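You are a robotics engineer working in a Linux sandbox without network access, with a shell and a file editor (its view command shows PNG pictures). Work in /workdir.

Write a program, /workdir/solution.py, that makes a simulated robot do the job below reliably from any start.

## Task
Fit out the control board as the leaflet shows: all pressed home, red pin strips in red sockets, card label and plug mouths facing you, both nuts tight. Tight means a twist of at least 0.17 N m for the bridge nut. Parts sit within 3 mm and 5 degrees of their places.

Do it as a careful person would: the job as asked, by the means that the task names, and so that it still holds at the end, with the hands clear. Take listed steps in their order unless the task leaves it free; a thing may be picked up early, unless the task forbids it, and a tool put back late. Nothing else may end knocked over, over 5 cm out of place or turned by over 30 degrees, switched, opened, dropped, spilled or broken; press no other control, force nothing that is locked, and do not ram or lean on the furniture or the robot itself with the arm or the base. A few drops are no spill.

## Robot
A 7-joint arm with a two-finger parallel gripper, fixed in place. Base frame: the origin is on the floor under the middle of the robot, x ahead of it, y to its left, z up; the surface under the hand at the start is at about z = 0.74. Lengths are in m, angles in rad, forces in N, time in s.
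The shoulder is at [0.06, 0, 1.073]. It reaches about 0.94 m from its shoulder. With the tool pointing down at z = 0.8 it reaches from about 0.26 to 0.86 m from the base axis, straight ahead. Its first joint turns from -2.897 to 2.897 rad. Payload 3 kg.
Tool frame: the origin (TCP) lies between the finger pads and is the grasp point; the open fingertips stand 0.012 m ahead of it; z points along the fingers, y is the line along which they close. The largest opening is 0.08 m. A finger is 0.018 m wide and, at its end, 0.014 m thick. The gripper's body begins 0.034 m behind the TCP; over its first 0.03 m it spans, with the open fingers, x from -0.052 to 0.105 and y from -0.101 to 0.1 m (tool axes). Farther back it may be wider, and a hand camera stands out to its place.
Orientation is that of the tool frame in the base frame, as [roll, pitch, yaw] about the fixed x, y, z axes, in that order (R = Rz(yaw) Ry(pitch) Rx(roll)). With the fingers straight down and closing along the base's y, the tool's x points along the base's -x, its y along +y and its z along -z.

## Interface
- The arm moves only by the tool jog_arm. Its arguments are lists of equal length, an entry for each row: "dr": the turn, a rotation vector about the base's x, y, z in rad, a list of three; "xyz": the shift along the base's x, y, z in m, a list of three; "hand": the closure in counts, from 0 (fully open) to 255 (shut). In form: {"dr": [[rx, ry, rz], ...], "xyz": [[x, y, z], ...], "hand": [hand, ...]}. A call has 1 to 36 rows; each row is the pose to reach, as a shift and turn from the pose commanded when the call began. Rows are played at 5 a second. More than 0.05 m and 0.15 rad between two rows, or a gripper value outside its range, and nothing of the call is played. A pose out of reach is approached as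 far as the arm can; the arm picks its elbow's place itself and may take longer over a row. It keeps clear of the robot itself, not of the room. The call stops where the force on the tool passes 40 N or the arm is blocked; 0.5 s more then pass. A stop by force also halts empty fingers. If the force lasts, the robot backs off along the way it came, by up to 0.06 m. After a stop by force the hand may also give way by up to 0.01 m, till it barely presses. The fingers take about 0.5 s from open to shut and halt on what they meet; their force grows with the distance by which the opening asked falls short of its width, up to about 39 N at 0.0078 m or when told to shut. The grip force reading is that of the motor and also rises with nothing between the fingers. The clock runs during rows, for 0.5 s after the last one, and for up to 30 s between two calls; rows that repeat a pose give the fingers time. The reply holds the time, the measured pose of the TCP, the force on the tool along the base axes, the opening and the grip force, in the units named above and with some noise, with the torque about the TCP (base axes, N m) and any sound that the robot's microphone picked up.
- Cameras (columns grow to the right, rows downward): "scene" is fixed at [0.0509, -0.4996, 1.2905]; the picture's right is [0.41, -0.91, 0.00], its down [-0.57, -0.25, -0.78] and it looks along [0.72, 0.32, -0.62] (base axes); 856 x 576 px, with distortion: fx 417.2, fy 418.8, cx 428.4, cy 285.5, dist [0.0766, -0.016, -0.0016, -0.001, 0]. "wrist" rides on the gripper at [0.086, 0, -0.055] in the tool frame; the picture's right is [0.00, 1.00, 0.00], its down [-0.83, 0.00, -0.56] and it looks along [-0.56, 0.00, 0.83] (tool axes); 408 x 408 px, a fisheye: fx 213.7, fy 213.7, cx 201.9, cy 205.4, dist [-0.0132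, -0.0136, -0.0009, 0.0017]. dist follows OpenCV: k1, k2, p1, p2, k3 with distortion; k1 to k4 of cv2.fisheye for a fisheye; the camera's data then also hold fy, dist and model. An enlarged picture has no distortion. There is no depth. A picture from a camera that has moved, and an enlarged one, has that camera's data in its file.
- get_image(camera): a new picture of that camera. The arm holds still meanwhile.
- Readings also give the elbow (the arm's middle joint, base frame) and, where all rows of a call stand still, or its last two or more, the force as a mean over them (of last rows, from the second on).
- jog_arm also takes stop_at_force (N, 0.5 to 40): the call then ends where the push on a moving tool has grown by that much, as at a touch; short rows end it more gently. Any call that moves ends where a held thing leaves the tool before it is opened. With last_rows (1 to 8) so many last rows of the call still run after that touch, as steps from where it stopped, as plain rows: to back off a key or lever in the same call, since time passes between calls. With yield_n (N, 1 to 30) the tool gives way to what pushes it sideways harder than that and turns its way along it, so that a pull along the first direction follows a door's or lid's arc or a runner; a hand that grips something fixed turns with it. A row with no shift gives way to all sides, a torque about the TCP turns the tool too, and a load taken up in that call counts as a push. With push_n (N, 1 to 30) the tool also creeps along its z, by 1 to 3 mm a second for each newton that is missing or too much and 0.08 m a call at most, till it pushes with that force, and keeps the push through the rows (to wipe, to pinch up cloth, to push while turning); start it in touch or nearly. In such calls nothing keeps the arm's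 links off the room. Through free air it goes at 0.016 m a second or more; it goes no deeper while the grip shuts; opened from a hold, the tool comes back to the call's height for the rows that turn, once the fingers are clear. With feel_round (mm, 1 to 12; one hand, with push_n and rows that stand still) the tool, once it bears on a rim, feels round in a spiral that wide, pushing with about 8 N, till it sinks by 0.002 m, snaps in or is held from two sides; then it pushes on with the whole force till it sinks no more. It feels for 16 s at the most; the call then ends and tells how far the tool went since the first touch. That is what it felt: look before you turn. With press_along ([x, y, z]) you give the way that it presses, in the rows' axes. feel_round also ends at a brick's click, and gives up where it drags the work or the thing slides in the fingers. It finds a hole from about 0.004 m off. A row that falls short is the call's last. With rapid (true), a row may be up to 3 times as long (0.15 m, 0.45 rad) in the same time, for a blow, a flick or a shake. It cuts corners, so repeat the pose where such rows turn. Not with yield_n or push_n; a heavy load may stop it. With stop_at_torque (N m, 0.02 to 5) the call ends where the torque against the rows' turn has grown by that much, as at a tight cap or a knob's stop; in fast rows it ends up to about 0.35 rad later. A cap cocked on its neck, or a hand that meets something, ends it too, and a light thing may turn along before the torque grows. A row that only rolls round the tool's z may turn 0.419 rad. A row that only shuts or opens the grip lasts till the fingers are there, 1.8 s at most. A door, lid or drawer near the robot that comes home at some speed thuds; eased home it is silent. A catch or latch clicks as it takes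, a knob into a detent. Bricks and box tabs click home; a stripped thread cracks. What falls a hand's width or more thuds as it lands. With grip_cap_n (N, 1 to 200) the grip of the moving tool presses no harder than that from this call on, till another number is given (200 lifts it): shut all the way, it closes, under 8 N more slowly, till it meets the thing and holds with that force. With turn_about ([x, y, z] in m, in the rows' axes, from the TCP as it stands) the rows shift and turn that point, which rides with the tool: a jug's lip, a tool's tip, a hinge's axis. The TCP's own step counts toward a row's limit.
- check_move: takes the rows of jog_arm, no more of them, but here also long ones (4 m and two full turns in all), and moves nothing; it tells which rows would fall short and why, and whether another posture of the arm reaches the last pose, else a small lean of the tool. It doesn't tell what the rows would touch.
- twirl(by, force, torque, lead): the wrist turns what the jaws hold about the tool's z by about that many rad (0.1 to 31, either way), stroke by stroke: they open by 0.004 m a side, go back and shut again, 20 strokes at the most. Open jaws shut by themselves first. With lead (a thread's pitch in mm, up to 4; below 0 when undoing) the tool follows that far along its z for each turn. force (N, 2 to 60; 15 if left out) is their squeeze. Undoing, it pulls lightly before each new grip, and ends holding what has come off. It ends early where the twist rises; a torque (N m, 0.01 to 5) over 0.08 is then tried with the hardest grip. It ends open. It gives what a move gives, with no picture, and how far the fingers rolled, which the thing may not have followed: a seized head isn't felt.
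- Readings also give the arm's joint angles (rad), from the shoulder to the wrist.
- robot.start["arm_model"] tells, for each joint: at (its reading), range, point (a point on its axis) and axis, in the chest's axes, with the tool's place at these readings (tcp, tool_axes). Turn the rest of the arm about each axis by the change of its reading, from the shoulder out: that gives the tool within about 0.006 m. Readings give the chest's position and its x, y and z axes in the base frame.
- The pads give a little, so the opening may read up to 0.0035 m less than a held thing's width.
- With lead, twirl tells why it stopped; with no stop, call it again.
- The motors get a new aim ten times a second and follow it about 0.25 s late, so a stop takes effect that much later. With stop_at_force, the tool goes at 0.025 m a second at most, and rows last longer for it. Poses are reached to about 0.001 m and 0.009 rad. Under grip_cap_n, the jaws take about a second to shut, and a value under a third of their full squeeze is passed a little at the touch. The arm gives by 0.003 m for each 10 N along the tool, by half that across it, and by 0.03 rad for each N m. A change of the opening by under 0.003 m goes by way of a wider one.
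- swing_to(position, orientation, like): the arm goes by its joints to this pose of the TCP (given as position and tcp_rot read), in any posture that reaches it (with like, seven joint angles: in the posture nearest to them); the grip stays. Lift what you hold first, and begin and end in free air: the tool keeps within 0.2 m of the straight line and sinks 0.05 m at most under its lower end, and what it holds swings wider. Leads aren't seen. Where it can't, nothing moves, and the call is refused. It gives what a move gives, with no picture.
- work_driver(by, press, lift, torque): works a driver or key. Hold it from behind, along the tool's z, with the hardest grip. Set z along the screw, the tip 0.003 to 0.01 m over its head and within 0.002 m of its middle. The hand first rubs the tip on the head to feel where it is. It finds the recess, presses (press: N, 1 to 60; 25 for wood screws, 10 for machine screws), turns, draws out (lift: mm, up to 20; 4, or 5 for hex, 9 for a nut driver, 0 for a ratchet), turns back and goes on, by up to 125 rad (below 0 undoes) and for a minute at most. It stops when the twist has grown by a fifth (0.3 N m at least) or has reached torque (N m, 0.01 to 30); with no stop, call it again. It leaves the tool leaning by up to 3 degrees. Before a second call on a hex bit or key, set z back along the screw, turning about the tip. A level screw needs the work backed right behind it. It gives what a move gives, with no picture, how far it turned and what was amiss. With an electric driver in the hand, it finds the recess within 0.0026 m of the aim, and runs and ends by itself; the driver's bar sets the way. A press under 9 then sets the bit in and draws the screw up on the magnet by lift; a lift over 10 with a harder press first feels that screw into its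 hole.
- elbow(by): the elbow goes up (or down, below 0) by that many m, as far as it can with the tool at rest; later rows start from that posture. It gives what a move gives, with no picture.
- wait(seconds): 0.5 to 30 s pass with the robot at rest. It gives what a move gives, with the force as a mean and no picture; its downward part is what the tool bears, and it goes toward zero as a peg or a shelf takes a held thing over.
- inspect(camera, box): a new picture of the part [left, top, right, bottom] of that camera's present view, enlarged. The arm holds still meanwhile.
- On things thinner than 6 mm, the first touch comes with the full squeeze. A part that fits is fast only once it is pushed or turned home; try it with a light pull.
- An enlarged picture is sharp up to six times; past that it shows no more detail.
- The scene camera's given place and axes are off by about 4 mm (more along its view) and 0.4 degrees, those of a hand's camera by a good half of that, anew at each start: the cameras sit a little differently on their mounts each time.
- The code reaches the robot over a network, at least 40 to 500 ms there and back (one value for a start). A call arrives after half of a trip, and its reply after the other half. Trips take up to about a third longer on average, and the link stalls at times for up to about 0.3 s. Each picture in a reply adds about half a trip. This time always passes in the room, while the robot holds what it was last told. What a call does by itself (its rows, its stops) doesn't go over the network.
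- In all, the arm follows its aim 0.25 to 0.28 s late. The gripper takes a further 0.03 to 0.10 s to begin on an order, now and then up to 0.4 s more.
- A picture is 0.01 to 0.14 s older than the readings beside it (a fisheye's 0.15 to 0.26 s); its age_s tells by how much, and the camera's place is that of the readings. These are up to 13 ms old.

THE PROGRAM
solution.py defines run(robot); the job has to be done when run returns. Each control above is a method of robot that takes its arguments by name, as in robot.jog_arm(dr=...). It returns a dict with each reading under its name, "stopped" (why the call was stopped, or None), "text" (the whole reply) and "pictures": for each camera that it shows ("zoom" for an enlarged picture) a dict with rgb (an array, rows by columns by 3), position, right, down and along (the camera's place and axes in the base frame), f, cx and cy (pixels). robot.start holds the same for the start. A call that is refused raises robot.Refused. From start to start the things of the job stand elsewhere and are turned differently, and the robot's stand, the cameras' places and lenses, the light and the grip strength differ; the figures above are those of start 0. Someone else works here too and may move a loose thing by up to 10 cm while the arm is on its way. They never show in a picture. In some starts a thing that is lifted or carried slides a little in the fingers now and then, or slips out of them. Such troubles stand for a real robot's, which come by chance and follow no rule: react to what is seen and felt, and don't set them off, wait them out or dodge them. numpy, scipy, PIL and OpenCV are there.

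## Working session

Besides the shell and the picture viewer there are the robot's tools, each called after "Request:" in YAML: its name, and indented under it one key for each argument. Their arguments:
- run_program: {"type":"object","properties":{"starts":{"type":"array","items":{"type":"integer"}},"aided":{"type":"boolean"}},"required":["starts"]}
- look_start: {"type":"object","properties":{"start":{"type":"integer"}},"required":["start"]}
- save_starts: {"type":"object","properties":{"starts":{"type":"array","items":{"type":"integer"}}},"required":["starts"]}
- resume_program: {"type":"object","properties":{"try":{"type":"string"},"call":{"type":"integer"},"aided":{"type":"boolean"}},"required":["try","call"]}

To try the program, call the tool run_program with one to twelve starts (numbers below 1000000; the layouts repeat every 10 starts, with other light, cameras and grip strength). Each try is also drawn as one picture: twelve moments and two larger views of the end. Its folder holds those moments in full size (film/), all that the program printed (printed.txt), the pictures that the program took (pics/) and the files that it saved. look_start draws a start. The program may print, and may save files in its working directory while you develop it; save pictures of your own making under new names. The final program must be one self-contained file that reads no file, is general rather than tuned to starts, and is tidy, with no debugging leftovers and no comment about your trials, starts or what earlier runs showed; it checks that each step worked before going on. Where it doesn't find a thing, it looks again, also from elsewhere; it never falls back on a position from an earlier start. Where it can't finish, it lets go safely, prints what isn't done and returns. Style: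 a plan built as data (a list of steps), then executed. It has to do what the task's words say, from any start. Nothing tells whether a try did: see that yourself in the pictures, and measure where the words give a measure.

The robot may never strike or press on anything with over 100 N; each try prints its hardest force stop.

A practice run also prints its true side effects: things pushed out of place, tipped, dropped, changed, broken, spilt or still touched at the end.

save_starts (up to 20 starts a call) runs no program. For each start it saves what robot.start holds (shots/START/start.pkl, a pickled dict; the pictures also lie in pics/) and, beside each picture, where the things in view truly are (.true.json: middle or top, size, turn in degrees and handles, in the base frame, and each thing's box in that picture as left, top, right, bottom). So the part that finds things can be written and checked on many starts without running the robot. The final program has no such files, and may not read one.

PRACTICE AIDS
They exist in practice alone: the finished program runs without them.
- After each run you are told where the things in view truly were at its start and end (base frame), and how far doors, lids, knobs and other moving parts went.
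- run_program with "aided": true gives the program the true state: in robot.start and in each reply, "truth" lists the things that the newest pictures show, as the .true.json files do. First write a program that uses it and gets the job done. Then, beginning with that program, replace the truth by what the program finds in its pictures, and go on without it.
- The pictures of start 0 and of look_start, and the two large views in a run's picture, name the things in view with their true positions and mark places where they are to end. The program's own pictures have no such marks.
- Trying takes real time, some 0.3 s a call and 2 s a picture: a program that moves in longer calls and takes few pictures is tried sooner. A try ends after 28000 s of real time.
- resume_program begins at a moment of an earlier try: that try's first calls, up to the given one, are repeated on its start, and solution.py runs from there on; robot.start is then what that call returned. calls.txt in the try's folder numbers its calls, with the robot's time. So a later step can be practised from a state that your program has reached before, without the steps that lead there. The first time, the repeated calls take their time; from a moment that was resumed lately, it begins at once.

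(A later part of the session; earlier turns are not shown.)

```bash
cd /workdir && cat src/30_view.py
```

```text
# ---------------------------------------------------------------- pictures

WOOD_TINT = np.array([0.21, -0.38])


def sample(image, at):
    at = np.asarray(at, np.float32)
    return cv2.remap(image, at[..., 0], at[..., 1], cv2.INTER_LINEAR, borderMode=cv2.BORDER_REPLICATE)


def tints(rgb):
    """Log ratios of red and blue to green."""
    level = np.log(rgb.astype(np.float32) + 6)
    return level[..., [0, 2]] - level[..., 1:2]


def colour_maps(rgb, cast, usual):
    """How well each pixel agrees with each of the COLOURS, from 0 to 255; usual is the picture's brightness."""
    a, b = np.moveaxis(tints(rgb) - cast.astype(np.float32), -1, 0)
    hue, strength = np.degrees(np.arctan2(b, a)), np.hypot(a, b)
    light = rgb.max(-1).astype(np.float32) / np.float32(usual)

    def hued(start, end, least):
        return ramp((end - start) / 2 - np.abs(wrapped(hue - (start + end) / 2)), -5, 5) * ramp(strength, least - 0.1, least + 0.1)

    plain = ramp(strength, 0.32, 0.2)
    maps = dict(
        blue=hued(88, 172, 0.3), purple=hued(22, 82, 0.35), red=hued(-32, 22, 0.5), green=hued(190, 252, 0.3),
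        yellow=hued(-100, -60, 0.8) * ramp(a, 0.7, 0.55), orange=hued(-70, -35, 0.85) * ramp(a, 0.5, 0.62),
        black=ramp(light, 0.55, 0.3) * ramp(strength, 0.9, 0.6),
        white=ramp(strength, 0.4, 0.28) * ramp(light, 0.3, 0.5) * (0.55 + 0.45 * ramp(light, 1.0, 1.3)),
        grey=plain * ramp(light, 0.25, 0.4), metal=(0.4 + 0.6 * plain) * ramp(strength, 1.0, 0.7) * ramp(light, 0.15, 0.35),
        wood=hued(-76, -46, 0.26) * ramp(strength, 0.95, 0.75) * ramp(light, 0.25, 0.4), any=np.full_like(a, 0.5))
    return np.stack([maps[name] * 255 for name in COLOURS], -1).astype(np.uint8)


class Camera:
    """What has been learnt about the wrist camera."""

    def __init__(self):
        self.error = np.zeros(7)    # of its mounting: turn, shift, and share of the focal length
        self.cast = np.zeros(2)


class View:
    """An undistorted picture with its camera's pose and the hand that stood in front of it."""

    def __init__(self, picture, camera, tool, opening):
        self.rgb, self.camera, self.given_f = picture["rgb"], camera, picture["f"]
        axes = Rotation.from_matrix(np.stack([picture[k] for k in ("right", "down", "along")], 1)).as_matrix()
        self.given, self.centre = pose(axes, picture["position"]), np.array([picture["cx"], picture["cy"]])
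        self.usual = max(np.median(self.rgb.max(-1)), 70)
        self.tool, self.hand = tool, hand_screen(opening)
        self.correct()

    def correct(self):
        error = self.camera.error
        self.frame, self.f = self.given @ pose(rotmat(error[:3]), error[3:6]), self.given_f * (1 + error[6])
        self.eye = self.frame[:3, 3]

    @cached_property
    def soft(self):
        return cv2.GaussianBlur(np.log(self.rgb.astype(np.float32) + 25), (0, 0), 0.8)

    @cached_property
    def colours(self):
        return colour_maps(cv2.GaussianBlur(self.rgb, (0, 0), 0.7), self.camera.cast, self.usual)

    def pixels(self, points):
        q = (points - self.eye) @ self.frame[:3, :3]
        return q[..., :2] / np.maximum(q[..., 2:], 1e-3) * self.f + self.centre

    def rays(self, pixels):
        flat = (np.asarray(pixels, float) - self.centre) / self.f
        return unit(np.concatenate([flat, np.ones_like(flat[..., :1])], -1) @ self.frame[:3, :3].T)

    def on_plane(self, pixels, z):
        ray = self.rays(pixels)
        return self.eye + ray * ((z - self.eye[2]) / np.minimum(ray[..., 2:], -1e-3))

    def scale(self, point):
        """Pixels to the metre at that point."""
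        return self.f / max((point - self.eye) @ self.frame[:3, 2], 0.01)

    def inside(self, points, border=3):
        uv = self.pixels(points)
        return ((uv > border) & (uv < np.array(self.rgb.shape[1::-1]) - 1 - border)).all(-1)

    def shows(self, points, screens=()):
        """Which points are in the picture and behind neither the hand nor the screens (pose, lo, hi)."""
        seen = self.inside(points)
        for T, lo, hi in [(self.tool, *self.hand), *screens]:
            back = inverse(T)
            seen[seen] = ~blocked(apply(back, points[seen]), apply(back, self.eye), lo, hi)
        return seen

    def edge_offsets(self, uv, normal, spread):
        """How far along its normal the nearest clear edge lies from each pixel, and how clear it is."""
        t = np.linspace(-2.5 * spread, 2.5 * spread, 21)
        at = (uv[:, None] + t[:, None] * normal[:, None]).astype(np.float32)
        half = max(0.6, spread / 6) * normal[:, None].astype(np.float32)
        step = norm(sample(self.soft, at + half) - sample(self.soft, at - half))
        top = step.max(1, keepdims=True)
        weight = (step / (top + 1e-6)) ** 2 * step / (step + 0.15) * np.exp(-0.5 * (t / spread) ** 2)
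        offset = weight @ t / (weight.sum(1) + 1e-9)
        return 1.3 * offset, top[:, 0] ** 2 / (top[:, 0] ** 2 + 0.06 ** 2)

    def edge_match(self, uv, normal, slack):
        """From 0 to 1: whether an edge that runs the right way passes within slack of each pixel."""
        at = uv[:, None] + np.linspace(-slack, slack, 5)[:, None] * normal[:, None]
        steps = [norm(sample(self.soft, at + d[:, None]) - sample(self.soft, at - d[:, None]))
                 for d in (normal, normal[:, ::-1] * [-1, 1])]
        clear = np.maximum(steps[0] - 1.5 * steps[1], 0).max(1)
        return clear ** 2 / (clear ** 2 + 0.05 ** 2)


def hand_screen(opening):
    """The boxes of the hand that can hide something from its camera, a little enlarged."""
    boxes = [(PALM.lo, PALM.hi + 2 * MM)]
    for solid, side in itertools.product(FINGER, SIDES):
        ends = (np.array([solid.lo - 0.5 * MM, solid.hi + MM]) + [0, opening / 2, 0]) * [1, side, 1]
        boxes.append((ends.min(0), ends.max(0)))
    return tuple(np.array(boxes).transpose(1, 0, 2))


def without_fisheye(picture, f=200, size=560):
    lens = np.array([[picture["f"], 0, picture["cx"]], [0, picture["fy"], picture["cy"]], [0, 0, 1]])
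    pinhole = np.array([[f, 0, size / 2], [0, f, size / 2], [0, 0, 1]])
    maps = cv2.fisheye.initUndistortRectifyMap(lens, np.array(picture["dist"], float), np.eye(3), pinhole,
                                               (size, size), cv2.CV_32FC1)
    return dict(picture, rgb=cv2.remap(picture["rgb"], *maps, cv2.INTER_LINEAR), f=f, cx=size / 2, cy=size / 2)


# ---------------------------------------------------------------- fitting shapes to pictures

ROUGH = np.array([1.8, 1.6, 1.4, 1.2, 1.0, 0.8, 0.6, 0.45]) * MM
FINE = np.array([0.6, 0.45, 0.35, 0.25, 0.2, 0.15]) * MM
FREE = np.array([0.3, 0.3, 0.3, 0.01, 0.01, 0.01])
ON_TABLE = np.array([1e-6, 1e-6, 0.3, 0.02, 0.02, 1e-7])


def outline(shape, T, view, screens=()):
    """Visible edge samples: world points, pixels, picture normals, pixels moved per metre, and worth."""
    index, local, worth = shape.edges_seen(apply(inverse(T), view.eye), view.inside(apply(T, shape.edge)))
    points = apply(T, local)
    seen = view.shows(points, screens)
    index, points = index[seen], points[seen]
    uv = view.pixels(points)
    along = unit(view.pixels(points + 1e-4 * shape.tangent[index] @ T[:3, :3].T) - uv)
    normal = along[:, ::-1] * [-1, 1]
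    depth = (points - view.eye) @ view.frame[:3, 2]
    lean = -(normal * (uv - view.centre)).sum(1) / view.f
    rate = np.c_[normal, lean] @ view.frame[:3, :3].T * (view.f / depth)[:, None]
    return points, uv, normal, rate, worth[seen]


def edge_terms(shape, T, view, spread, screens=()):
    """Linearised edge errors: points, pixels per metre, offsets in pixels and robust weights."""
    points, uv, normal, rate, worth = outline(shape, T, view, screens)
    if not len(points):
        return points, rate, np.zeros(0), np.zeros(0)
    spread = max(1.2, spread * view.scale(points.mean(0)))
    offset, clear = view.edge_offsets(uv, normal, spread)
    return points, rate, offset, worth * clear / (1 + (offset / (1.2 * spread)) ** 2)


def stepped(T, about, step):
    return shifted(turned(T, rotmat(step[:3]), about), step[3:6])


def fit(shape, T, views, spreads, give=FREE, axes=np.eye(3), screens=(), anchor=None):
    """Move a shape onto the edges in the views. Springs tie it to the anchor: give is their play in turn and shift."""
    anchor = T if anchor is None else anchor
    frame = np.kron(np.eye(2), axes)
    spring = frame @ np.diag(1 / np.asarray(give) ** 2) @ frame.T
    for spread in spreads:
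        middle = apply(T, shape.middle)
        stretch = np.r_[rotvec(T[:3, :3] @ anchor[:3, :3].T), middle - apply(anchor, shape.middle)]
        normal, pull = spring.copy(), -spring @ stretch
        for view in views:
            points, rate, offset, weight = edge_terms(shape, T, view, spread, screens)
            J = np.c_[np.cross(points - middle, rate), rate]
            normal, pull = normal + J.T @ (J * weight[:, None]), pull + J.T @ (weight * offset)
        T = stepped(T, middle, np.linalg.solve(normal, pull))
    return T


def fit_camera(camera, shape, T, views, spreads):
    """Fit the camera's mounting errors along with the pose of a level shape."""
    spring = np.diag(1 / np.array([1e-6, 1e-6, 0.3, 0.02, 0.02, 0.002] + [0.003] * 3 + [0.002] * 3 + [0.003]) ** 2)
    for spread in spreads:
        middle = apply(T, shape.middle)
        normal, pull = spring.copy(), -spring @ np.r_[np.zeros(6), camera.error]
        for view in views:
            points, rate, offset, weight = edge_terms(shape, T, view, spread)
            q, a = (points - view.eye) @ view.frame[:3, :3], rate @ view.frame[:3, :3]
            J = np.c_[np.cross(points - middle, rate), rate, -np.cross(q, a), -a, (a * q)[:, :2].sum(1)]
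            normal, pull = normal + J.T @ (J * weight[:, None]), pull + J.T @ (weight * offset)
        step = np.linalg.solve(normal, pull)
        T, camera.error = stepped(T, middle, step[:6]), camera.error + step[6:]
        for view in views:
            view.correct()
    return T


EDGE_PAR, AREA_WORTH = 0.45, 0.5


@dataclass
class Match:
    """How well a shape at a pose agrees with some views."""
    T: np.ndarray
    score: float    # grows with all that it explains, in mm of edge
    edges: float    # share of its edges that were found
    colour: float   # share of its faces that have the right colour
    length: float   # mm of edge that were in view
    views: int

    @property
    def fair(self):
        return self.edges > 0.45 and self.colour > 0.5 and self.score > 12 * self.views

    @property
    def good(self):
        return self.edges > 0.55 and self.colour > 0.6 and self.length > 30


def match(shape, T, views, screens=()):
    length = found = area = right = 1e-9
    for view in views:
        points, uv, normal, _, worth = outline(shape, T, view, screens)
        if not len(points):
            continue
        worth = worth * shape.step / MM
        length += worth.sum()
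        found += worth @ view.edge_match(uv, normal, max(0.7, 0.25 * MM * view.scale(points.mean(0))))
        skin = apply(T, shape.skin)
        telling = view.inside(skin) & (shape.skin_colour != COLOURS.index("any"))
        index, size = shape.skin_seen(apply(inverse(T), view.eye), telling)
        seen = view.shows(skin[index], screens)
        u, v = np.round(view.pixels(skin[index[seen]])).astype(int).T
        area += size[seen].sum() / MM ** 2
        right += size[seen] @ view.colours[v, u, shape.skin_colour[index[seen]]] / 255 / MM ** 2
    score = found - EDGE_PAR * length + AREA_WORTH * (right - area / 2)
    return Match(T, score, found / length, right / area, length, len(views))


# ---------------------------------------------------------------- searching for a part in any attitude

CELL, SPAN, SHIFT, BINS, SPINS = 1.2 * MM, 19, 9, 8, 30
SIDE = 2 * SPAN + 1


def sphere(n):
    z, angle = 1 - (2 * np.arange(n) + 1) / n, np.arange(n) * np.pi * (3 - np.sqrt(5))
    return np.c_[np.sqrt(1 - z * z) * np.cos(angle), np.sqrt(1 - z * z) * np.sin(angle), z]


def facing(along):
    """Camera axes (right, down, along) that look along a direction."""
    right = unit(np.cross(along, UP if abs(along[2]) < 0.99 else np.array([1.0, 0, 0])))
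    return np.c_[right, np.cross(along, right), along]


LOOKS = np.array([facing(d) for d in sphere(220)])
ATTITUDES = np.array([look @ turn("z", 360 * k / SPINS) for look in LOOKS for k in range(SPINS)])


def nearest_attitude(frames):
    look = (frames[:, :, 2] @ LOOKS[:, :, 2].T).argmax(1)
    spin = np.arctan2((frames[:, :, 0] * LOOKS[look, :, 1]).sum(1), (frames[:, :, 0] * LOOKS[look, :, 0]).sum(1))
    return look * SPINS + np.round(spin * SPINS / (2 * np.pi)).astype(int) % SPINS


def thinned(weight, n):
    """Indices of n samples drawn evenly by weight, and the weight that each then stands for."""
    return np.searchsorted(np.cumsum(weight), (np.arange(n) + 0.5) / n * weight.sum()), weight.sum() / n


class Sketches:
    """A shape's edges and colours from all ATTITUDES, as rows of a matrix over the cells of a Patch."""

    def __init__(self, shape, edges=56, faces=40):
        cells, weights = [], []
        for k, look in enumerate(LOOKS):
            eye, frames = shape.middle - 0.25 * look[:, 2], ATTITUDES[k * SPINS:(k + 1) * SPINS, :, :2]
            index, points, worth = shape.edges_seen(eye)
            pick, length = thinned(worth * shape.step / MM, edges)
            tangent = shape.tangent[index[pick]] @ frames
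            channel = np.round(np.arctan2(tangent[..., 0], -tangent[..., 1]) * BINS / np.pi).astype(int) % BINS
            index, area = shape.skin_seen(eye)
            spot, area = thinned(area / MM ** 2, faces)
            channel = np.c_[channel, np.tile(BINS + shape.skin_colour[index[spot]], (SPINS, 1))]
            at = (np.r_[points[pick], shape.skin[index[spot]]] - shape.middle) @ frames / CELL
            at = np.clip(np.round(at).astype(int), -SPAN, SPAN) + SPAN
            cells.append((channel * SIDE + at[..., 1]) * SIDE + at[..., 0])
            weights.append(np.tile(np.r_[np.full(edges, length), np.full(faces, AREA_WORTH * area)], SPINS))
        cells = np.vstack(cells).astype(np.int32)
        self.matrix = sparse.csr_matrix(
            (np.concatenate(weights).astype(np.float32), cells.ravel(), np.arange(len(cells) + 1) * cells.shape[1]),
            shape=(len(cells), (BINS + len(COLOURS)) * SIDE * SIDE))


class Patch:
    """The surroundings of a point in a view: what each cell says for an edge of each direction, and for each colour."""

    def __init__(self, view, point):
        self.eye, self.point, self.axes = view.eye, point, facing(unit(point - view.eye))
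        n = SIDE + 2 * SHIFT

        def spots(per_cell):
            t = (np.arange(n * per_cell) - (n * per_cell - 1) / 2) * CELL / per_cell
            return point + np.stack(np.meshgrid(t, t), -1) @ self.axes[:, :2].T

        def shrunk(image, per_cell):
            return cv2.resize(image, (n * per_cell, n * per_cell), interpolation=cv2.INTER_AREA)

        rgb = shrunk(sample(view.rgb, view.pixels(spots(6))), 3)
        level = cv2.GaussianBlur(np.log(rgb.astype(np.float32) + 25), (0, 0), 0.7)
        gy, gx = np.gradient(level, axis=(0, 1))
        maps = []
        for angle in np.arange(BINS) * np.pi / BINS:
            c, s = np.float32(np.cos(angle)), np.float32(np.sin(angle))
            clear = np.maximum(norm(c * gx + s * gy) - norm(c * gy - s * gx), 0)
            clear = cv2.dilate(clear ** 2 / (clear ** 2 + 0.035 ** 2), np.ones((3, 3)))
            maps.append(shrunk(cv2.GaussianBlur(clear, (0, 0), 1.2), 1) - 0.35)
        colours = colour_maps(rgb, view.camera.cast, view.usual)
        maps += [shrunk(colours[..., k].astype(np.float32), 1) / 255 - 0.5 for k in range(len(COLOURS))]
        maps = np.array(maps) * view.shows(spots(1).reshape(-1, 3)).reshape(n, n)
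        self.colours = maps[BINS:]
        windows = np.lib.stride_tricks.sliding_window_view(maps, (2 * SHIFT + 1,) * 2, axis=(1, 2))
        self.windows = windows.reshape(-1, (2 * SHIFT + 1) ** 2)

    def area(self, colour):
        """The mm squared that have a colour, near the middle."""
        return (self.colours[COLOURS.index(colour), 14:-14, 14:-14] > 0.1).sum() * (CELL / MM) ** 2

    def rate(self, sketches):
        """Each sketch's best score, and the ray on which the shape's middle then lies."""
        scores = sketches.matrix @ self.windows
        down, right = np.divmod(scores.argmax(1), 2 * SHIFT + 1)
        at = self.point + (np.c_[right, down] - SHIFT) * CELL @ self.axes[:, :2].T
        return scores.max(1), unit(at - self.eye)


def alike(kind, A, B, degrees):
    """Whether two attitudes of a kind differ by less than that, front and back being taken as the same."""
    if kind.round:
        return degrees_between(A[:3, 2], B[:3, 2]) < degrees
    return min(degrees_apart(A, B), degrees_apart(A, B[:3, :3] * [-1, -1, 1])) < degrees


def guesses(kind, patches, floor, count):
    """The likeliest poses of a kind in the patches, with their scores; floor is the height that it may rest on."""
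    rated = [patch.rate(kind.sketches) for patch in patches]
    turns = patches[0].axes @ ATTITUDES.transpose(0, 2, 1)
    picks = [nearest_attitude(turns.transpose(0, 2, 1) @ patch.axes) for patch in patches]
    total = sum(scores[pick] + 15 * (turns[:, 2, 2] > 0.97) for (scores, _), pick in zip(rated, picks))
    found = []
    for k in np.argsort(-total)[:400]:
        R = turns[k]
        if any(alike(kind, R, T, 22) for T, _ in found):
            continue
        height = floor - ((kind.shape.corners - kind.shape.middle) @ R[2]).min()
        normal, pull = 0.05 * np.outer(UP, UP), 0.05 * height * UP
        for patch, (_, rays), pick in zip(patches, rated, picks):
            across = np.eye(3) - np.outer(rays[pick[k]], rays[pick[k]])
            normal, pull = normal + across, pull + across @ patch.eye
        found.append((pose(R, np.linalg.solve(normal, pull) - R @ kind.shape.middle), total[k]))
        if len(found) == count:
            break
    return found


def reversed_pose(T):
    return T @ pose(turn("z", 180))


def best_match(kind, starts, views, screens, give=FREE, bonus=lambda T: 0):
    """Refine each starting pose and keep the one that explains the views best, the right way round."""
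    def either_way(T):
        poses = (T, reversed_pose(T)) if kind.handed else (T,)
        best = max((match(kind.shape, P, views, screens) for P in poses), key=lambda m: m.score)
        best.score += bonus(T)
        return best

    rough = sorted((either_way(fit(kind.shape, T, views, ROUGH, give, screens=screens)) for T in starts),
                   key=lambda m: -m.score)
    return max((either_way(fit(kind.shape, m.T, views, FINE, give, screens=screens)) for m in rough[:2]),
               key=lambda m: m.score)
```

```bash
cd /workdir && cat src/40_survey.py src/45_world.py
```

```text
# ---------------------------------------------------------------- making sense of survey pictures

PLAN_CELL, PLAN_CORNER, PLAN_SIZE = 3 * MM, np.array([0.0, -0.99]), (420, 660)


def colour_cast(views):
    """The light's and the camera's tint, judged by the wooden table that fills most of the pictures."""
    tint = np.vstack([tints(view.rgb[::8, ::8]).reshape(-1, 2) for view in views])
    warmth = tint[:, 0] - tint[:, 1]
    return np.median(tint[(warmth > 0.3) & (warmth < 1.1)], axis=0) - WOOD_TINT


def colour_plan(views, height):
    """The colour maps of the table from above, each cell from the view that sees it finest."""
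    cells = np.stack(np.meshgrid(*map(np.arange, PLAN_SIZE), indexing="ij"), -1) * PLAN_CELL + PLAN_CORNER
    points = np.c_[cells.reshape(-1, 2), np.full(cells[..., 0].size, height)]
    plan, finest = np.zeros((len(points), len(COLOURS)), np.uint8), np.zeros(len(points))
    for view in views:
        index = np.flatnonzero(view.shows(points))
        detail = view.f / norm(points[index] - view.eye)
        index, detail = index[detail > finest[index]], detail[detail > finest[index]]
        u, v = np.round(view.pixels(points[index])).astype(int).T
        plan[index], finest[index] = view.colours[v, u], detail
    return {name: plan[:, k].reshape(PLAN_SIZE) / np.float32(255) for k, name in enumerate(COLOURS)}


def plan_cells(points):
    return np.round((np.asarray(points)[..., :2] - PLAN_CORNER) / PLAN_CELL).astype(np.int32)[..., ::-1]


def table_outline(plan):
    wood = cv2.morphologyEx((plan["wood"] > 0.6).astype(np.uint8), cv2.MORPH_OPEN, np.ones((9, 9)))
    contours = cv2.findContours(wood, cv2.RETR_EXTERNAL, cv2.CHAIN_APPROX_SIMPLE)[0]
    corners = cv2.boxPoints(cv2.minAreaRect(max(contours, key=cv2.contourArea)))
    return corners[:, ::-1] * PLAN_CELL + PLAN_CORNER


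def rectangle(x0, x1, y0, y1):
    return np.array([[x0, y0, 0], [x1, y0, 0], [x1, y1, 0], [x0, y1, 0]]) * MM


def best_rectangle(mask, inner, outer, yaws):
    """The level pose at which the mask best fills the inner rectangle and leaves the rest of the outer one."""
    half = int(norm(outer).max() / PLAN_CELL) + 2
    best = (-1, None)
    for yaw in yaws:
        areas = np.zeros((2, 2 * half + 1, 2 * half + 1), np.float32)
        for area, corners in zip(areas, (inner, outer)):
            cells = (corners @ turn("z", yaw).T)[:, 1::-1] / PLAN_CELL + half
            cv2.fillConvexPoly(area, np.round(cells * 16).astype(np.int32), 1, shift=4)
        around = areas[1] - areas[0]
        kernel = areas[0] / areas[0].sum() - 0.5 * around / around.sum()
        scores = cv2.filter2D(mask.astype(np.float32), -1, kernel, borderType=cv2.BORDER_CONSTANT)
        cell = np.unravel_index(scores.argmax(), scores.shape)
        if scores[cell] > best[0]:
            best = scores[cell], pose(turn("z", yaw), (*(np.array(cell) * PLAN_CELL + PLAN_CORNER), 0))
    return best


def find_fixtures(views, tiles, level):
    """The table's outline, and the board, trays and leaflet (None for one that isn't found)."""
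    plan = colour_plan(views + tiles, level + 10 * MM)
    table = table_outline(plan)
    free = cv2.fillConvexPoly(np.zeros(PLAN_SIZE, np.float32), plan_cells(table), 1)

    def place(mask, wide, deep, yaws, kinds, quarters):
        inner = rectangle(-wide / 2, wide / 2, -deep / 2, deep / 2)
        outer = rectangle(-wide / 2 - 15, wide / 2 + 15, -deep / 2 - 15, deep / 2 + 15)
        score, T = best_rectangle(mask * free, inner, outer, yaws)
        if score < 0.4:
            return None
        cv2.fillConvexPoly(free, plan_cells(apply(T, outer)), 0)
        T = shifted(T, level * UP)
        near = [view for view in tiles if view.inside(apply(T, inner * [[[0]], [[0.8]]]).reshape(-1, 3)).any()]
        trials = [(match(kind.shape, fit(kind.shape, T @ pose(turn("z", 90 * k)), near, 2 * ROUGH[::2], ON_TABLE), near), kind)
                  for kind in kinds for k in quarters]
        best, kind = max(trials, key=lambda trial: trial[0].edges + trial[0].colour)
        return Thing(kind, fit(kind.shape, best.T, near, ROUGH, ON_TABLE))

    found = {BOARD: place(plan["green"], 230, 135, range(0, 180, 2), [BOARD], (0, 2))}
    trays = [DRIVER_TRAY, FITTINGS_TRAY]
    for _ in range(2):
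        thing = place(plan["grey"], 250, 250, range(0, 90, 2), trays, range(4))
        if thing:
            found[thing.kind] = thing
            trays.remove(thing.kind)
    found.update(dict.fromkeys(trays))
    paper = np.maximum(plan["white"], plan["grey"]) * free
    score, T = best_rectangle(paper, rectangle(-205, 205, 0, 15), rectangle(-245, 245, -18, 15), range(-130, -49, 2))
    T = shifted(T, (level + 7 * MM) * UP) @ pose(turn("x", -LEAFLET_LEAN))
    T = fit(LEAFLET.shape, T, views + tiles, np.r_[4 * ROUGH, ROUGH[3:]], ON_TABLE)
    found[LEAFLET] = Thing(LEAFLET, T) if score > 0.4 else None
    return table, found


def foot_of(leaflet, level):
    T = leaflet.T @ pose(turn("x", LEAFLET_LEAN))
    return Thing(LEAFLET_FOOT, pose(T[:3, :3], (*T[:2, 3], level)))


def find_bridge(views, things, level):
    """The bridge's pose from its orange plate, which may lie aslant on something."""
    plan = colour_plan(views, level + 14 * MM)
    mask = plan["orange"].copy()
    for thing in things:
        if thing.kind is LEAFLET:
            cv2.fillConvexPoly(mask, plan_cells(apply(foot_of(thing, level).T, rectangle(-300, 300, 0, 600))), 0)
    mask = np.maximum(mask, plan["black"] * cv2.dilate(cv2.erode(mask, np.ones((3, 3))), np.ones((17, 17))))
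    score, T = best_rectangle(mask, rectangle(-116, 116, -22, 22), rectangle(-131, 131, -37, 37), range(0, 180, 2))
    if score < 0.4:
        return None
    T = shifted(T, (level + 11 * MM) * UP)
    near = [view for view in views if view.inside(apply(T, BRIDGE.shape.corners)).any()]
    starts = [fit(BRIDGE.shape, T @ pose(turn("x", roll)), near, 2.5 * ROUGH[::2]) for roll in (0, -15, 15)]
    return best_match(BRIDGE, starts, near, ())


def silhouette(view, points):
    return cv2.convexHull(np.round(np.clip(view.pixels(points), -4000, 4000)).astype(np.int32))


def strays(view, things, table, level):
    """Places in a view where something shows that none of the known things explains, with its size in mm squared."""
    size, scale = view.rgb.shape[:2], view.scale(view.on_plane(np.array(view.rgb.shape[1::-1]) / 2, level))
    hues = [COLOURS.index(name) for name in ("blue", "purple", "red", "green", "yellow")]
    known = np.zeros((len(COLOURS), *size), np.uint8)
    busy, covered, circuit = np.zeros((3, *size), np.uint8)
    for thing in things:
        if thing.kind in (LEAFLET, LEAFLET_FOOT) or thing.kind.grip:
            cv2.fillConvexPoly(covered, silhouette(view, apply(thing.T, thing.kind.shape.corners)), 1)
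            continue
        cv2.fillConvexPoly(circuit if thing.kind is BOARD else known[-1], silhouette(view, apply(thing.T, thing.kind.solids[0].corners)), 1)
        for solid in thing.kind.solids[1:]:
            for mask in (busy, known[COLOURS.index(solid.colour)]):
                cv2.fillConvexPoly(mask, silhouette(view, apply(thing.T, solid.corners)), 1)

    def kernel(mm):
        return cv2.getStructuringElement(cv2.MORPH_ELLIPSE, (2 * max(1, round(mm * MM * scale / 2)) + 1,) * 2)

    def opened(mask, mm):
        return cv2.morphologyEx(mask.astype(np.uint8), cv2.MORPH_OPEN, kernel(mm))

    light = view.rgb.max(-1)
    pcb = np.median(light[circuit > 0]) if circuit.any() else 0
    odd = np.zeros(size, np.uint8)
    for k in hues:
        hued = (view.colours[..., k] > 170) & (cv2.dilate(known[k], kernel(4)) == 0)
        if COLOURS[k] == "green":
            hued &= (cv2.dilate(circuit, kernel(6)) == 0) | (light > 1.7 * pcb)
        odd |= opened(hued, 3)
    busy = cv2.dilate(busy, kernel(7))
    odd |= opened((circuit > 0) & (busy == 0) & (view.colours[..., COLOURS.index("metal")] > 200) & (light > 1.3 * pcb), 8)
    gy, gx = np.gradient(view.soft, axis=(0, 1))
    edges = (np.sqrt(gx * gx + gy * gy).max(-1) > 0.055) & (busy == 0) & (circuit == 0)
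    edges &= cv2.dilate(covered, kernel(7)) == 0
    odd |= opened(cv2.morphologyEx(edges.astype(np.uint8), cv2.MORPH_CLOSE, kernel(14)), 8)
    ground = view.on_plane(np.stack(np.meshgrid(np.arange(0, size[1], 4), np.arange(0, size[0], 4)), -1), level)
    valid = view.shows(ground.reshape(-1, 3)).reshape(ground.shape[:2]) & (inset_in(table, ground) > 12 * MM)
    valid &= view.f / norm(ground - view.eye) > 600
    valid = cv2.erode(cv2.resize(valid.astype(np.uint8), size[::-1], interpolation=cv2.INTER_NEAREST), np.ones((11, 11)))
    odd = cv2.morphologyEx(odd * valid * (cv2.dilate(covered, kernel(5)) == 0), cv2.MORPH_CLOSE, kernel(5))
    places = []
    for contour in cv2.findContours(odd, cv2.RETR_EXTERNAL, cv2.CHAIN_APPROX_NONE)[0]:
        ground = view.on_plane(contour[:, 0], level + 11 * MM)[:, :2].astype(np.float32)
        (x, y), sides, angle = cv2.minAreaRect(ground)
        area = cv2.contourArea(cv2.convexHull(ground)) / MM ** 2
        if area > 30 and min(sides) > 3 * MM:
            along, length = bearing(angle + 90 * (sides[1] > sides[0])), max(sides)
            places += [(np.array([x, y, level + 11 * MM]) + t * along, area) for t in spaced(-length / 2, length / 2, 26 * MM)]
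    return places


def inset_in(corners, points):
    """How far points lie inside a convex outline."""
    inward = unit(np.roll(corners, -1, 0) - corners)[:, ::-1] * [-1, 1]
    inward *= np.sign(inward[0] @ (corners.mean(0) - corners[0]))
    return (points[..., :2] @ inward.T - (corners * inward).sum(1)).min(-1)


# ---------------------------------------------------------------- what stands where

MAP_CORNER, MAP_SIZE, TALL = np.array([-0.1, -1.0]), (1300, 2000), 3.0


class Heights:
    """A map, by the mm, of how high things rise; walls and shelves beyond the table count as tall."""

    def __init__(self, table, level, things):
        self.map = np.full(MAP_SIZE, TALL, np.float32)
        self.map[:int((table[:, 0].min() + 0.1 - MAP_CORNER[0]) / MM)] = level
        middle = table.mean(0)
        cv2.fillConvexPoly(self.map, self.cells(table + 0.02 * unit(middle - table))[:, ::-1], level)
        slabs = [slab for thing in things for slab in self.slabs(thing)]
        for top, corners in sorted(slabs, key=lambda slab: slab[0]):
            cv2.fillConvexPoly(self.map, cv2.convexHull(self.cells(corners, 16)[:, ::-1]), float(top), shift=4)

    @staticmethod
    def slabs(thing):
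        """A thing's solids, sliced so that each slice has a nearly level top."""
        doubt = 0 if thing.exact else 2 * MM
        for solid in thing.kind.solids:
            corners, size = solid.corners, solid.hi - solid.lo
            rise = np.abs(thing.T[2, :3])
            axis = np.argmax(np.where(rise < 0.98, size * rise, 0))
            cuts = np.linspace(solid.lo[axis], solid.hi[axis], int(size[axis] * rise[axis] * (rise[axis] < 0.98) / (3 * MM)) + 2)
            for a, b in zip(cuts, cuts[1:]):
                piece = corners.copy()
                piece[:, axis] = np.clip(piece[:, axis], a, b)
                piece = apply(thing.T, piece)
                yield piece[:, 2].max() + doubt, piece + doubt * unit(piece - piece.mean(0))

    @staticmethod
    def cells(points, fine=1):
        return np.round((points[..., :2] - MAP_CORNER) * (fine / MM)).astype(np.int32)

    def at(self, points, grown=None):
        i, j = np.moveaxis(self.cells(points), -1, 0)
        return (self.map if grown is None else grown)[np.clip(i, 0, MAP_SIZE[0] - 1), np.clip(j, 0, MAP_SIZE[1] - 1)]

    def grown(self, mm):
        return cv2.dilate(self.map, cv2.getStructuringElement(cv2.MORPH_ELLIPSE, (2 * mm + 1,) * 2))

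    @cached_property
    def near(self):
        return self.grown(1)

    @cached_property
    def wide(self):
        return self.grown(4) + 3 * MM

    def gap(self, points, grown=None):
        """How far the points could all sink before one touches."""
        return (points[..., 2] - self.at(points, grown)).min(-1)


class World:
    def __init__(self):
        self.table, self.level = None, 0.74
        self.fixtures, self.loose, self.fitted = {}, [], []
        self.maps = {}

    @property
    def things(self):
        return [*self.fixtures.values(), *self.fitted, *self.loose]

    def heights(self, *without):
        things = [thing for thing in self.things if thing not in without]
        key = b"".join(thing.T.tobytes() + bytes([thing.exact]) for thing in things)
        if key not in self.maps:
            self.maps = dict(list(self.maps.items())[-1:] + [(key, Heights(self.table, self.level, things))])
        return self.maps[key]

    def screens(self, point, *without):
        """The solids of other things that stand near enough to a point to hide some of it."""
        screens = []
        for thing in self.things:
            lo, hi = thing.kind.shape.core
            local = apply(inverse(thing.T), point)
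            near = norm(np.maximum(np.maximum(lo - local, local - hi), 0)) < (0.3 if thing.kind is LEAFLET else 0.06)
            if near.any() and thing not in without:
                screens.append((thing.T, lo[near], hi[near]))
        return screens

    def floor(self, point):
        """The height of the table, tray or board under a point."""
        for thing in self.fixtures.values():
            base, local = thing.kind.solids[0], apply(inverse(thing.T), point)
            if thing.kind is not LEAFLET and (local > base.lo)[:2].all() and (local < base.hi)[:2].all():
                return thing.T[2, 3] + base.hi[2]
        return self.level

    def holders(self, kind):
        """Poses of a kind with its tips at the mouths of its holders, and how deep each holder is."""
        tray_pose = self.fixtures[FITTINGS_TRAY].T
        return [(tray_pose @ pose(p=np.array([x, y, top]) * MM), min(top - TRAY_FLOOR, kind.tongue) * MM)
                for x, y, _, _, top in kind.holders]

    def identify(self, kinds, point, views, *without, tries=4):
        """Each plausible kind's best match near a point, the best first."""
        patches, screens = [Patch(view, point) for view in views], self.screens(point, *without)
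        floor, heights = self.floor(point) + 0.4 * MM, self.heights(*self.loose)
        rated = []
        for kind in kinds:
            if max(patch.area(kind.solids[0].colour) for patch in patches) > 12 or kind in (RELAY, RADIO, NUT):
                rated.append((kind, guesses(kind, patches, floor, tries)))
        best = max([found[0][1] for _, found in rated], default=0)
        matches = []
        for kind, found in rated:
            held = [shifted(T, -depth * UP) for T, depth in self.holders(kind)]
            starts = [T for T in held if norm(apply(T, kind.shape.middle) - point) < 20 * MM]
            starts += [T for T, score in found if score > 0.6 * best]
            if starts:
                give = FREE if len(views) > 1 else np.array([0.1, 0.1, 0.3, 0.01, 0.01, 0.0002])
                matches.append((kind, best_match(kind, starts, views, screens, give,
                                                 lambda T: len(views) * likelihood(kind, T, heights, floor))))
        return sorted(matches, key=lambda found: -found[1].score)


def likelihood(kind, T, heights, floor):
    """A bonus for standing upright, less what speaks against a pose that floats or is sunk in the ground."""
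    points = apply(T, kind.shape.corners)
    floating = heights.gap(apply(T, kind.shape.cloud), heights.near) - 2 * MM
    sunk = floor - points[:, 2].min() - 2 * MM
    return 12 * (T[2, 2] > 0.95) - 15 * np.clip(max(floating, sunk) / MM, 0, 4)


def find_parts(world, views, wanted):
    """Add to the world's loose things what the views show of the wanted kinds."""
    wanted, tried = list(wanted), []
    while wanted:
        places = [place for view in views for place in strays(view, world.things, world.table, world.level)]
        found = []
        for point, _ in sorted(places, key=lambda place: -place[1]):
            if any(norm(point - other) < 9 * MM for other in tried):
                continue
            tried.append(point)
            point = point + (world.floor(point) - world.level) * UP
            showing = best_views(views, point, world.screens(point))
            if showing:
                found += world.identify(dict.fromkeys(wanted), point, showing)
                found[:] = [(kind, m) for kind, m in found if m.fair]
        count = len(wanted)
        for kind, m in sorted(found, key=lambda item: -item[1].score / item[1].views):
            thing = Thing(kind, m.T)
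            if kind in wanted and not any(overlap(thing, other) for other in world.loose + world.fitted):
                wanted.remove(kind)
                world.loose.append(thing)
                thing.match = m
        if len(wanted) == count:
            break
    return wanted


def best_views(views, point, screens):
    """The finest view of a point, and another from a different side if there is one."""
    around = point + 12 * MM * np.array([[0, 0, 0], [1, 0, 0], [-1, 0, 0], [0, 1, 0], [0, -1, 0]])
    rated = [(view.shows(around).mean() * view.f / norm(point - view.eye) ** 2, k) for k, view in enumerate(views)
             if view.shows(around).mean() > 0.7 and view.shows(around[:1] + 8 * MM * UP, screens).all()]
    showing = [views[k] for _, k in sorted(rated, reverse=True)]
    return showing[:1] + [view for view in showing if degrees_between(view.eye - point, showing[0].eye - point) > 20][:1]


def overlap(a, b):
    """Whether two things would take up much the same room."""
    for one, other in ((a, b), (b, a)):
        local = apply(inverse(other.T) @ one.T, one.kind.shape.skin)
        corners = other.kind.shape.corners
        if ((local > corners.min(0)) & (local < corners.max(0))).all(1).mean() > 0.2:
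            return True
    return False
```

```bash
cd /workdir && cat kin.py && cat lib0.py && cat off.py
```

```text
import numpy as np
from scipy.spatial.transform import Rotation as Rot
def skew(v): return np.array([[0,-v[2],v[1]],[v[2],0,-v[0]],[-v[1],v[0],0]])
class Kin:
    def __init__(s,start):
        m=start['arm_model']; c=np.array(start['chest position'])
        s.q0=np.array(m['at']); s.lo,s.hi=np.array(m['range']).T
        s.pt=np.array(m['point'])+c; s.ax=np.array(m['axis']); s.ax/=np.linalg.norm(s.ax,axis=1,keepdims=True)
        s.K=np.array([skew(a) for a in s.ax]); s.K2=s.K@s.K
        s.p0=np.array(m['tcp'])+c; s.R0=Rot.from_matrix(np.array(m['tool_axes']).T).as_matrix()
    def fk(s,q):
        d=q-s.q0; Rs=np.eye(3)+np.sin(d)[:,None,None]*s.K+(1-np.cos(d))[:,None,None]*s.K2
        R=np.eye(3); t=np.zeros(3); pts=np.empty((7,3)); axs=np.empty((7,3))
        for i in range(7):
            pts[i]=R@s.pt[i]+t; axs[i]=R@s.ax[i]
            R=R@Rs[i]; t=pts[i]-R@s.pt[i]
        return R@s.p0+t,R@s.R0,pts,axs
    def ik(s,p,R,q,rest=None,margin=0.12,it=60):
        q=np.array(q,float); lo,hi=s.lo+margin,s.hi-margin
        W=np.array([1,1,1,.25,.25,.25])
        for k in range(it):
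            pp,RR,pts,axs=s.fk(q)
            e=np.r_[p-pp,Rot.from_matrix(R@RR.T).as_rotvec()]*W
            J=np.vstack([np.cross(axs,pp-pts).T,axs.T])*W[:,None]
            pull=np.zeros(7) if rest is None or k>it-12 else 0.3*np.array([0,0,1,0,.15,0,0])*(rest-q)
            free=np.ones(7)
            for _ in range(3):
                Jf=J*free
                dq=pull*free+Jf.T@np.linalg.solve(Jf@Jf.T+1e-4*np.eye(6),e-Jf@pull)
                out=((q<=lo)&(dq<0))|((q>=hi)&(dq>0))
                if not out.any(): break
                free[out]=0
            dq*=min(1,0.4/(np.abs(dq).max()+1e-9)); q=np.clip(q+dq,lo,hi)
            if np.abs(dq).max()<2e-4: break
        return q,np.linalg.norm(e)
import numpy as np, cv2, pickle, time
from scipy.spatial.transform import Rotation as Rot
from PIL import Image
def Rdown(yaw=0,pitch=0,roll=0):
    return (Rot.from_euler('z',yaw,degrees=True)*Rot.from_euler('y',pitch,degrees=True)*Rot.from_euler('x',roll,degrees=True)*Rot.from_euler('xyz',[np.pi,0,np.pi])).as_matrix()
def proj(pic,P):
    P=np.atleast_2d(P)-pic['position']
    c=np.stack([P@pic['right'],P@pic['down'],P@pic['along']],1)
    if pic.get('model')=='fisheye':
        r=np.hypot(c[:,0],c[:,1]); th=np.arctan2(r,c[:,2]); k=pic['dist']
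        td=th*(1+k[0]*th**2+k[1]*th**4+k[2]*th**6+k[3]*th**8)
        return np.stack([pic['cx']+pic['f']*td*c[:,0]/(r+1e-12),pic['cy']+pic['fy']*td*c[:,1]/(r+1e-12)],1)
    x=c[:,:2]/c[:,2:]
    if 'dist' in pic:
        r2=(x**2).sum(1,keepdims=True); k=pic['dist']; x=x*(1+k[0]*r2+k[1]*r2**2)
    return x*pic['f']+[pic['cx'],pic['cy']]
class X:
    def __init__(s,robot):
        s.r=robot; s.w=robot.start['pictures']['wrist']; s.sc=robot.start['pictures']['scene']; s.last=robot.start; s.hand=0
        R=Rot.from_euler('xyz',robot.start['tcp_rot']).as_matrix()
        s.cp=R.T@(s.w['position']-np.array(robot.start['position']))
        s.cR=R.T@np.stack([s.w['right'],s.w['down'],s.w['along']],1)
        s.yaw=s.pitch=0; s.log=[]
    @property
    def p(s): return np.array(s.last['position'])
    @property
    def R(s): return Rot.from_euler('xyz',s.last['tcp_rot']).as_matrix()
    def jog(s,xyz,dr=None,**k):
        xyz=np.atleast_2d(xyz); dr=np.zeros_like(xyz) if dr is None else np.atleast_2d(dr)
        s.last=s.r.jog_arm(xyz=xyz.tolist(),dr=dr.tolist(),hand=[s.hand]*len(xyz),**k)
        if s.last['stopped']: print('STOP',s.last['stopped'])
        return s.last
    def go(s,p,yaw=None,pitch=None,step=0.04,**k):
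        yaw=s.yaw if yaw is None else yaw; pitch=s.pitch if pitch is None else pitch
        d=np.array(p)-s.p
        n=int(max(1,np.ceil(np.linalg.norm(d)/step),np.ceil(np.hypot(yaw-s.yaw,pitch-s.pitch)/7.5)))
        R0=s.R
        t=np.arange(1,n+1)/n
        dr=[Rot.from_matrix(Rdown(s.yaw+(yaw-s.yaw)*a,s.pitch+(pitch-s.pitch)*a)@R0.T).as_rotvec() for a in t]
        if n>20:
            s.go(s.p+d/2,(yaw+s.yaw)/2,(pitch+s.pitch)/2,step,**k); return s.go(p,yaw,pitch,step,**k)
        s.jog(t[:,None]*d,dr,**k); s.yaw=yaw; s.pitch=pitch
        return s.last
    def hop(s,p,yaw,pitch,z=0.88):
        if s.p[2]<z-0.005: s.go([*s.p[:2],z])
        s.go([p[0],p[1],max(z,p[2])],yaw,pitch)
        if p[2]<z: s.go(p)
    def camto(s,target,dist,yaw,pitch):
        R=Rdown(yaw,pitch)
        c=np.array(target)-dist*(R@s.cR[:,2]); return s.hop(c-R@s.cp,yaw,pitch)
    def zoom(s,P,half,name=None,cam='wrist'):
        A=s.R@s.cR
        pic=dict(s.w,position=s.p+s.R@s.cp,right=A[:,0],down=A[:,1],along=A[:,2]) if cam=='wrist' else s.sc
        u,v=proj(pic,P)[0]; H,W=pic['rgb'].shape[:2]
        r=s.r.inspect(camera=cam,box=[float(max(0,u-half)),float(max(0,v-half)),float(min(W,u+half)),float(min(H,v+half))])
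        return s.keep(r,'zoom',name)
    def shot(s,name):
        return s.keep(s.r.get_image(camera='wrist'),'wrist',name)
    def keep(s,r,key,name):
        z=dict(r['pictures'][key]); z['truth']=r.get('truth'); z['tcp']=(s.p,s.R); z['opening']=s.last['opening']; z['q']=s.last['joint angles']
        if name:
            Image.fromarray(z['rgb']).save(name+'.png'); pickle.dump({k:v for k,v in z.items() if k!='rgb'},open(name+'.pkl','wb'))
        return z
class Y(X):
    def __init__(s,robot):
        X.__init__(s,robot); s.K=Kin(robot.start)
    def solve(s,p,R):
        best=None; az=np.arctan2(p[1],p[0]-0.06); q0=np.array(s.last['joint angles'])
        yaw=np.arctan2(-R[1,0],-R[0,0]); q7=(az-yaw+3.93)%(2*np.pi)-3.93
        for seed in ([az,0.4,0,2.0,0,0.8,np.clip(q7,-3.5,1.9)],q0,[az,0.4,0,2.0,1,0.8,np.clip(q7-1,-3.5,1.9)],[az,0.4,0,2.0,-1,0.8,np.clip(q7+1,-3.5,1.9)]):
            q,e=s.K.ik(p,R,seed,np.zeros(7),margin=0.08)
            c=e*1000+abs(q[2])+0.3*abs(q[4])
            if best is None or c<best[0]: best=(c,q,e)
            if c<0.6: break
        return best[1],best[2]
    def line(s,p,R=None,step=0.04,**k):
        d=np.array(p)-s.p; rv=np.zeros(3) if R is None else Rot.from_matrix(R@s.R.T).as_rotvec()
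        n=int(max(1,np.ceil(np.linalg.norm(d)/step),np.ceil(np.linalg.norm(rv)/0.14)))
        t=np.arange(1,n+1)[:,None]/n
        return s.jog(t*d,t*rv,**k)
    def reach(s,p,R,z=0.89):
        p=np.array(p,float)
        if s.p[2]<z-0.005: s.line([*s.p[:2],z])
        h=np.array([p[0],p[1],max(z,p[2])])
        q,e=s.solve(h,R)
        t=s.last['clock']
        s.swq(q,h,R)
        if e>0.001 or s.last['stopped']: print('swing',round(e,4),np.round(q,2),s.last['stopped'])
        if p[2]<z: s.line(p)
    def camto(s,target,dist,R):
        c=np.array(target)-dist*(R@s.cR[:,2]); return s.reach(c-R@s.cp,R)
    def swq(s,q,h=None,R=None,depth=0):
        if h is None: h,R=s.K.fk(q)[:2]
        try: s.last=s.r.swing_to(position=h.tolist(),orientation=Rot.from_matrix(R).as_euler('xyz').tolist(),like=q.tolist())
        except s.r.Refused:
            if depth>2: raise
            print('split'); s.swq((q+np.array(s.last['joint angles']))/2,depth=depth+1); s.swq(q,h,R,depth+1)
"""offline helpers on the real modules"""
import glob,pickle,time,sys,os
for f in sorted(glob.glob('/workdir/src/[0-9]*.py')): exec(compile(open(f).read(),f,'exec'))
def load(n,cam):
    if os.path.exists(n+'.pkl'): d=pickle.load(open(n+'.pkl','rb'))
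    else:
        import json; d={k:np.array(v) if isinstance(v,list) and k!='truth' else v for k,v in json.load(open(n+'.json')).items()}
    d.setdefault('tcp',(np.array([0,0,5.]),np.eye(3))); d.setdefault('opening',.08)
    d['rgb']=cv2.imread(n+'.png')[:,:,::-1].copy()
    if d.get('model')=='fisheye': d=without_fisheye(d)
    v=View(d,cam,pose(d['tcp'][1],d['tcp'][0]),d['opening']); v.d=d; v.name=n; return v
def draw(v,items,k=1.0,g=0.7,crop=None,size=200):
    im=(255*(v.rgb/255.)**g).astype(np.uint8); o=np.zeros(2)
    if crop is not None:
        c=v.pixels(crop[0]); h=crop[1]*v.scale(crop[0]); k=size/(2*h); o=c-h
        im=cv2.warpAffine(im,np.array([[k,0,-k*o[0]],[0,k,-k*o[1]]]),(size,size),flags=cv2.INTER_CUBIC)
    else: im=cv2.warpAffine(im,np.array([[k,0,0],[0,k,0]],float),(int(im.shape[1]*k),int(im.shape[0]*k)),flags=cv2.INTER_CUBIC)
    for sh,T in items:
        for u in outline(sh,T,v)[1]: cv2.circle(im,tuple(np.round((u-o)*k*16).astype(int)),9,(255,0,255),-1,cv2.LINE_AA,4)
    return im[::-1,::-1].copy()
def label(im,t):
    for i,l in enumerate(t.split('\n')): cv2.putText(im,l,(2,11+12*i),0,.38,(0,0,0),3); cv2.putText(im,l,(2,11+12*i),0,.38,(255,255,0),1)
    return im
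def tile(ims,cols,name='/tmp/a.png'):
    ims=list(ims)
    while len(ims)%cols: ims.append(ims[0]*0)
    cv2.imwrite(name,np.vstack([np.hstack(ims[i:i+cols]) for i in range(0,len(ims),cols)])[:,:,::-1])
```

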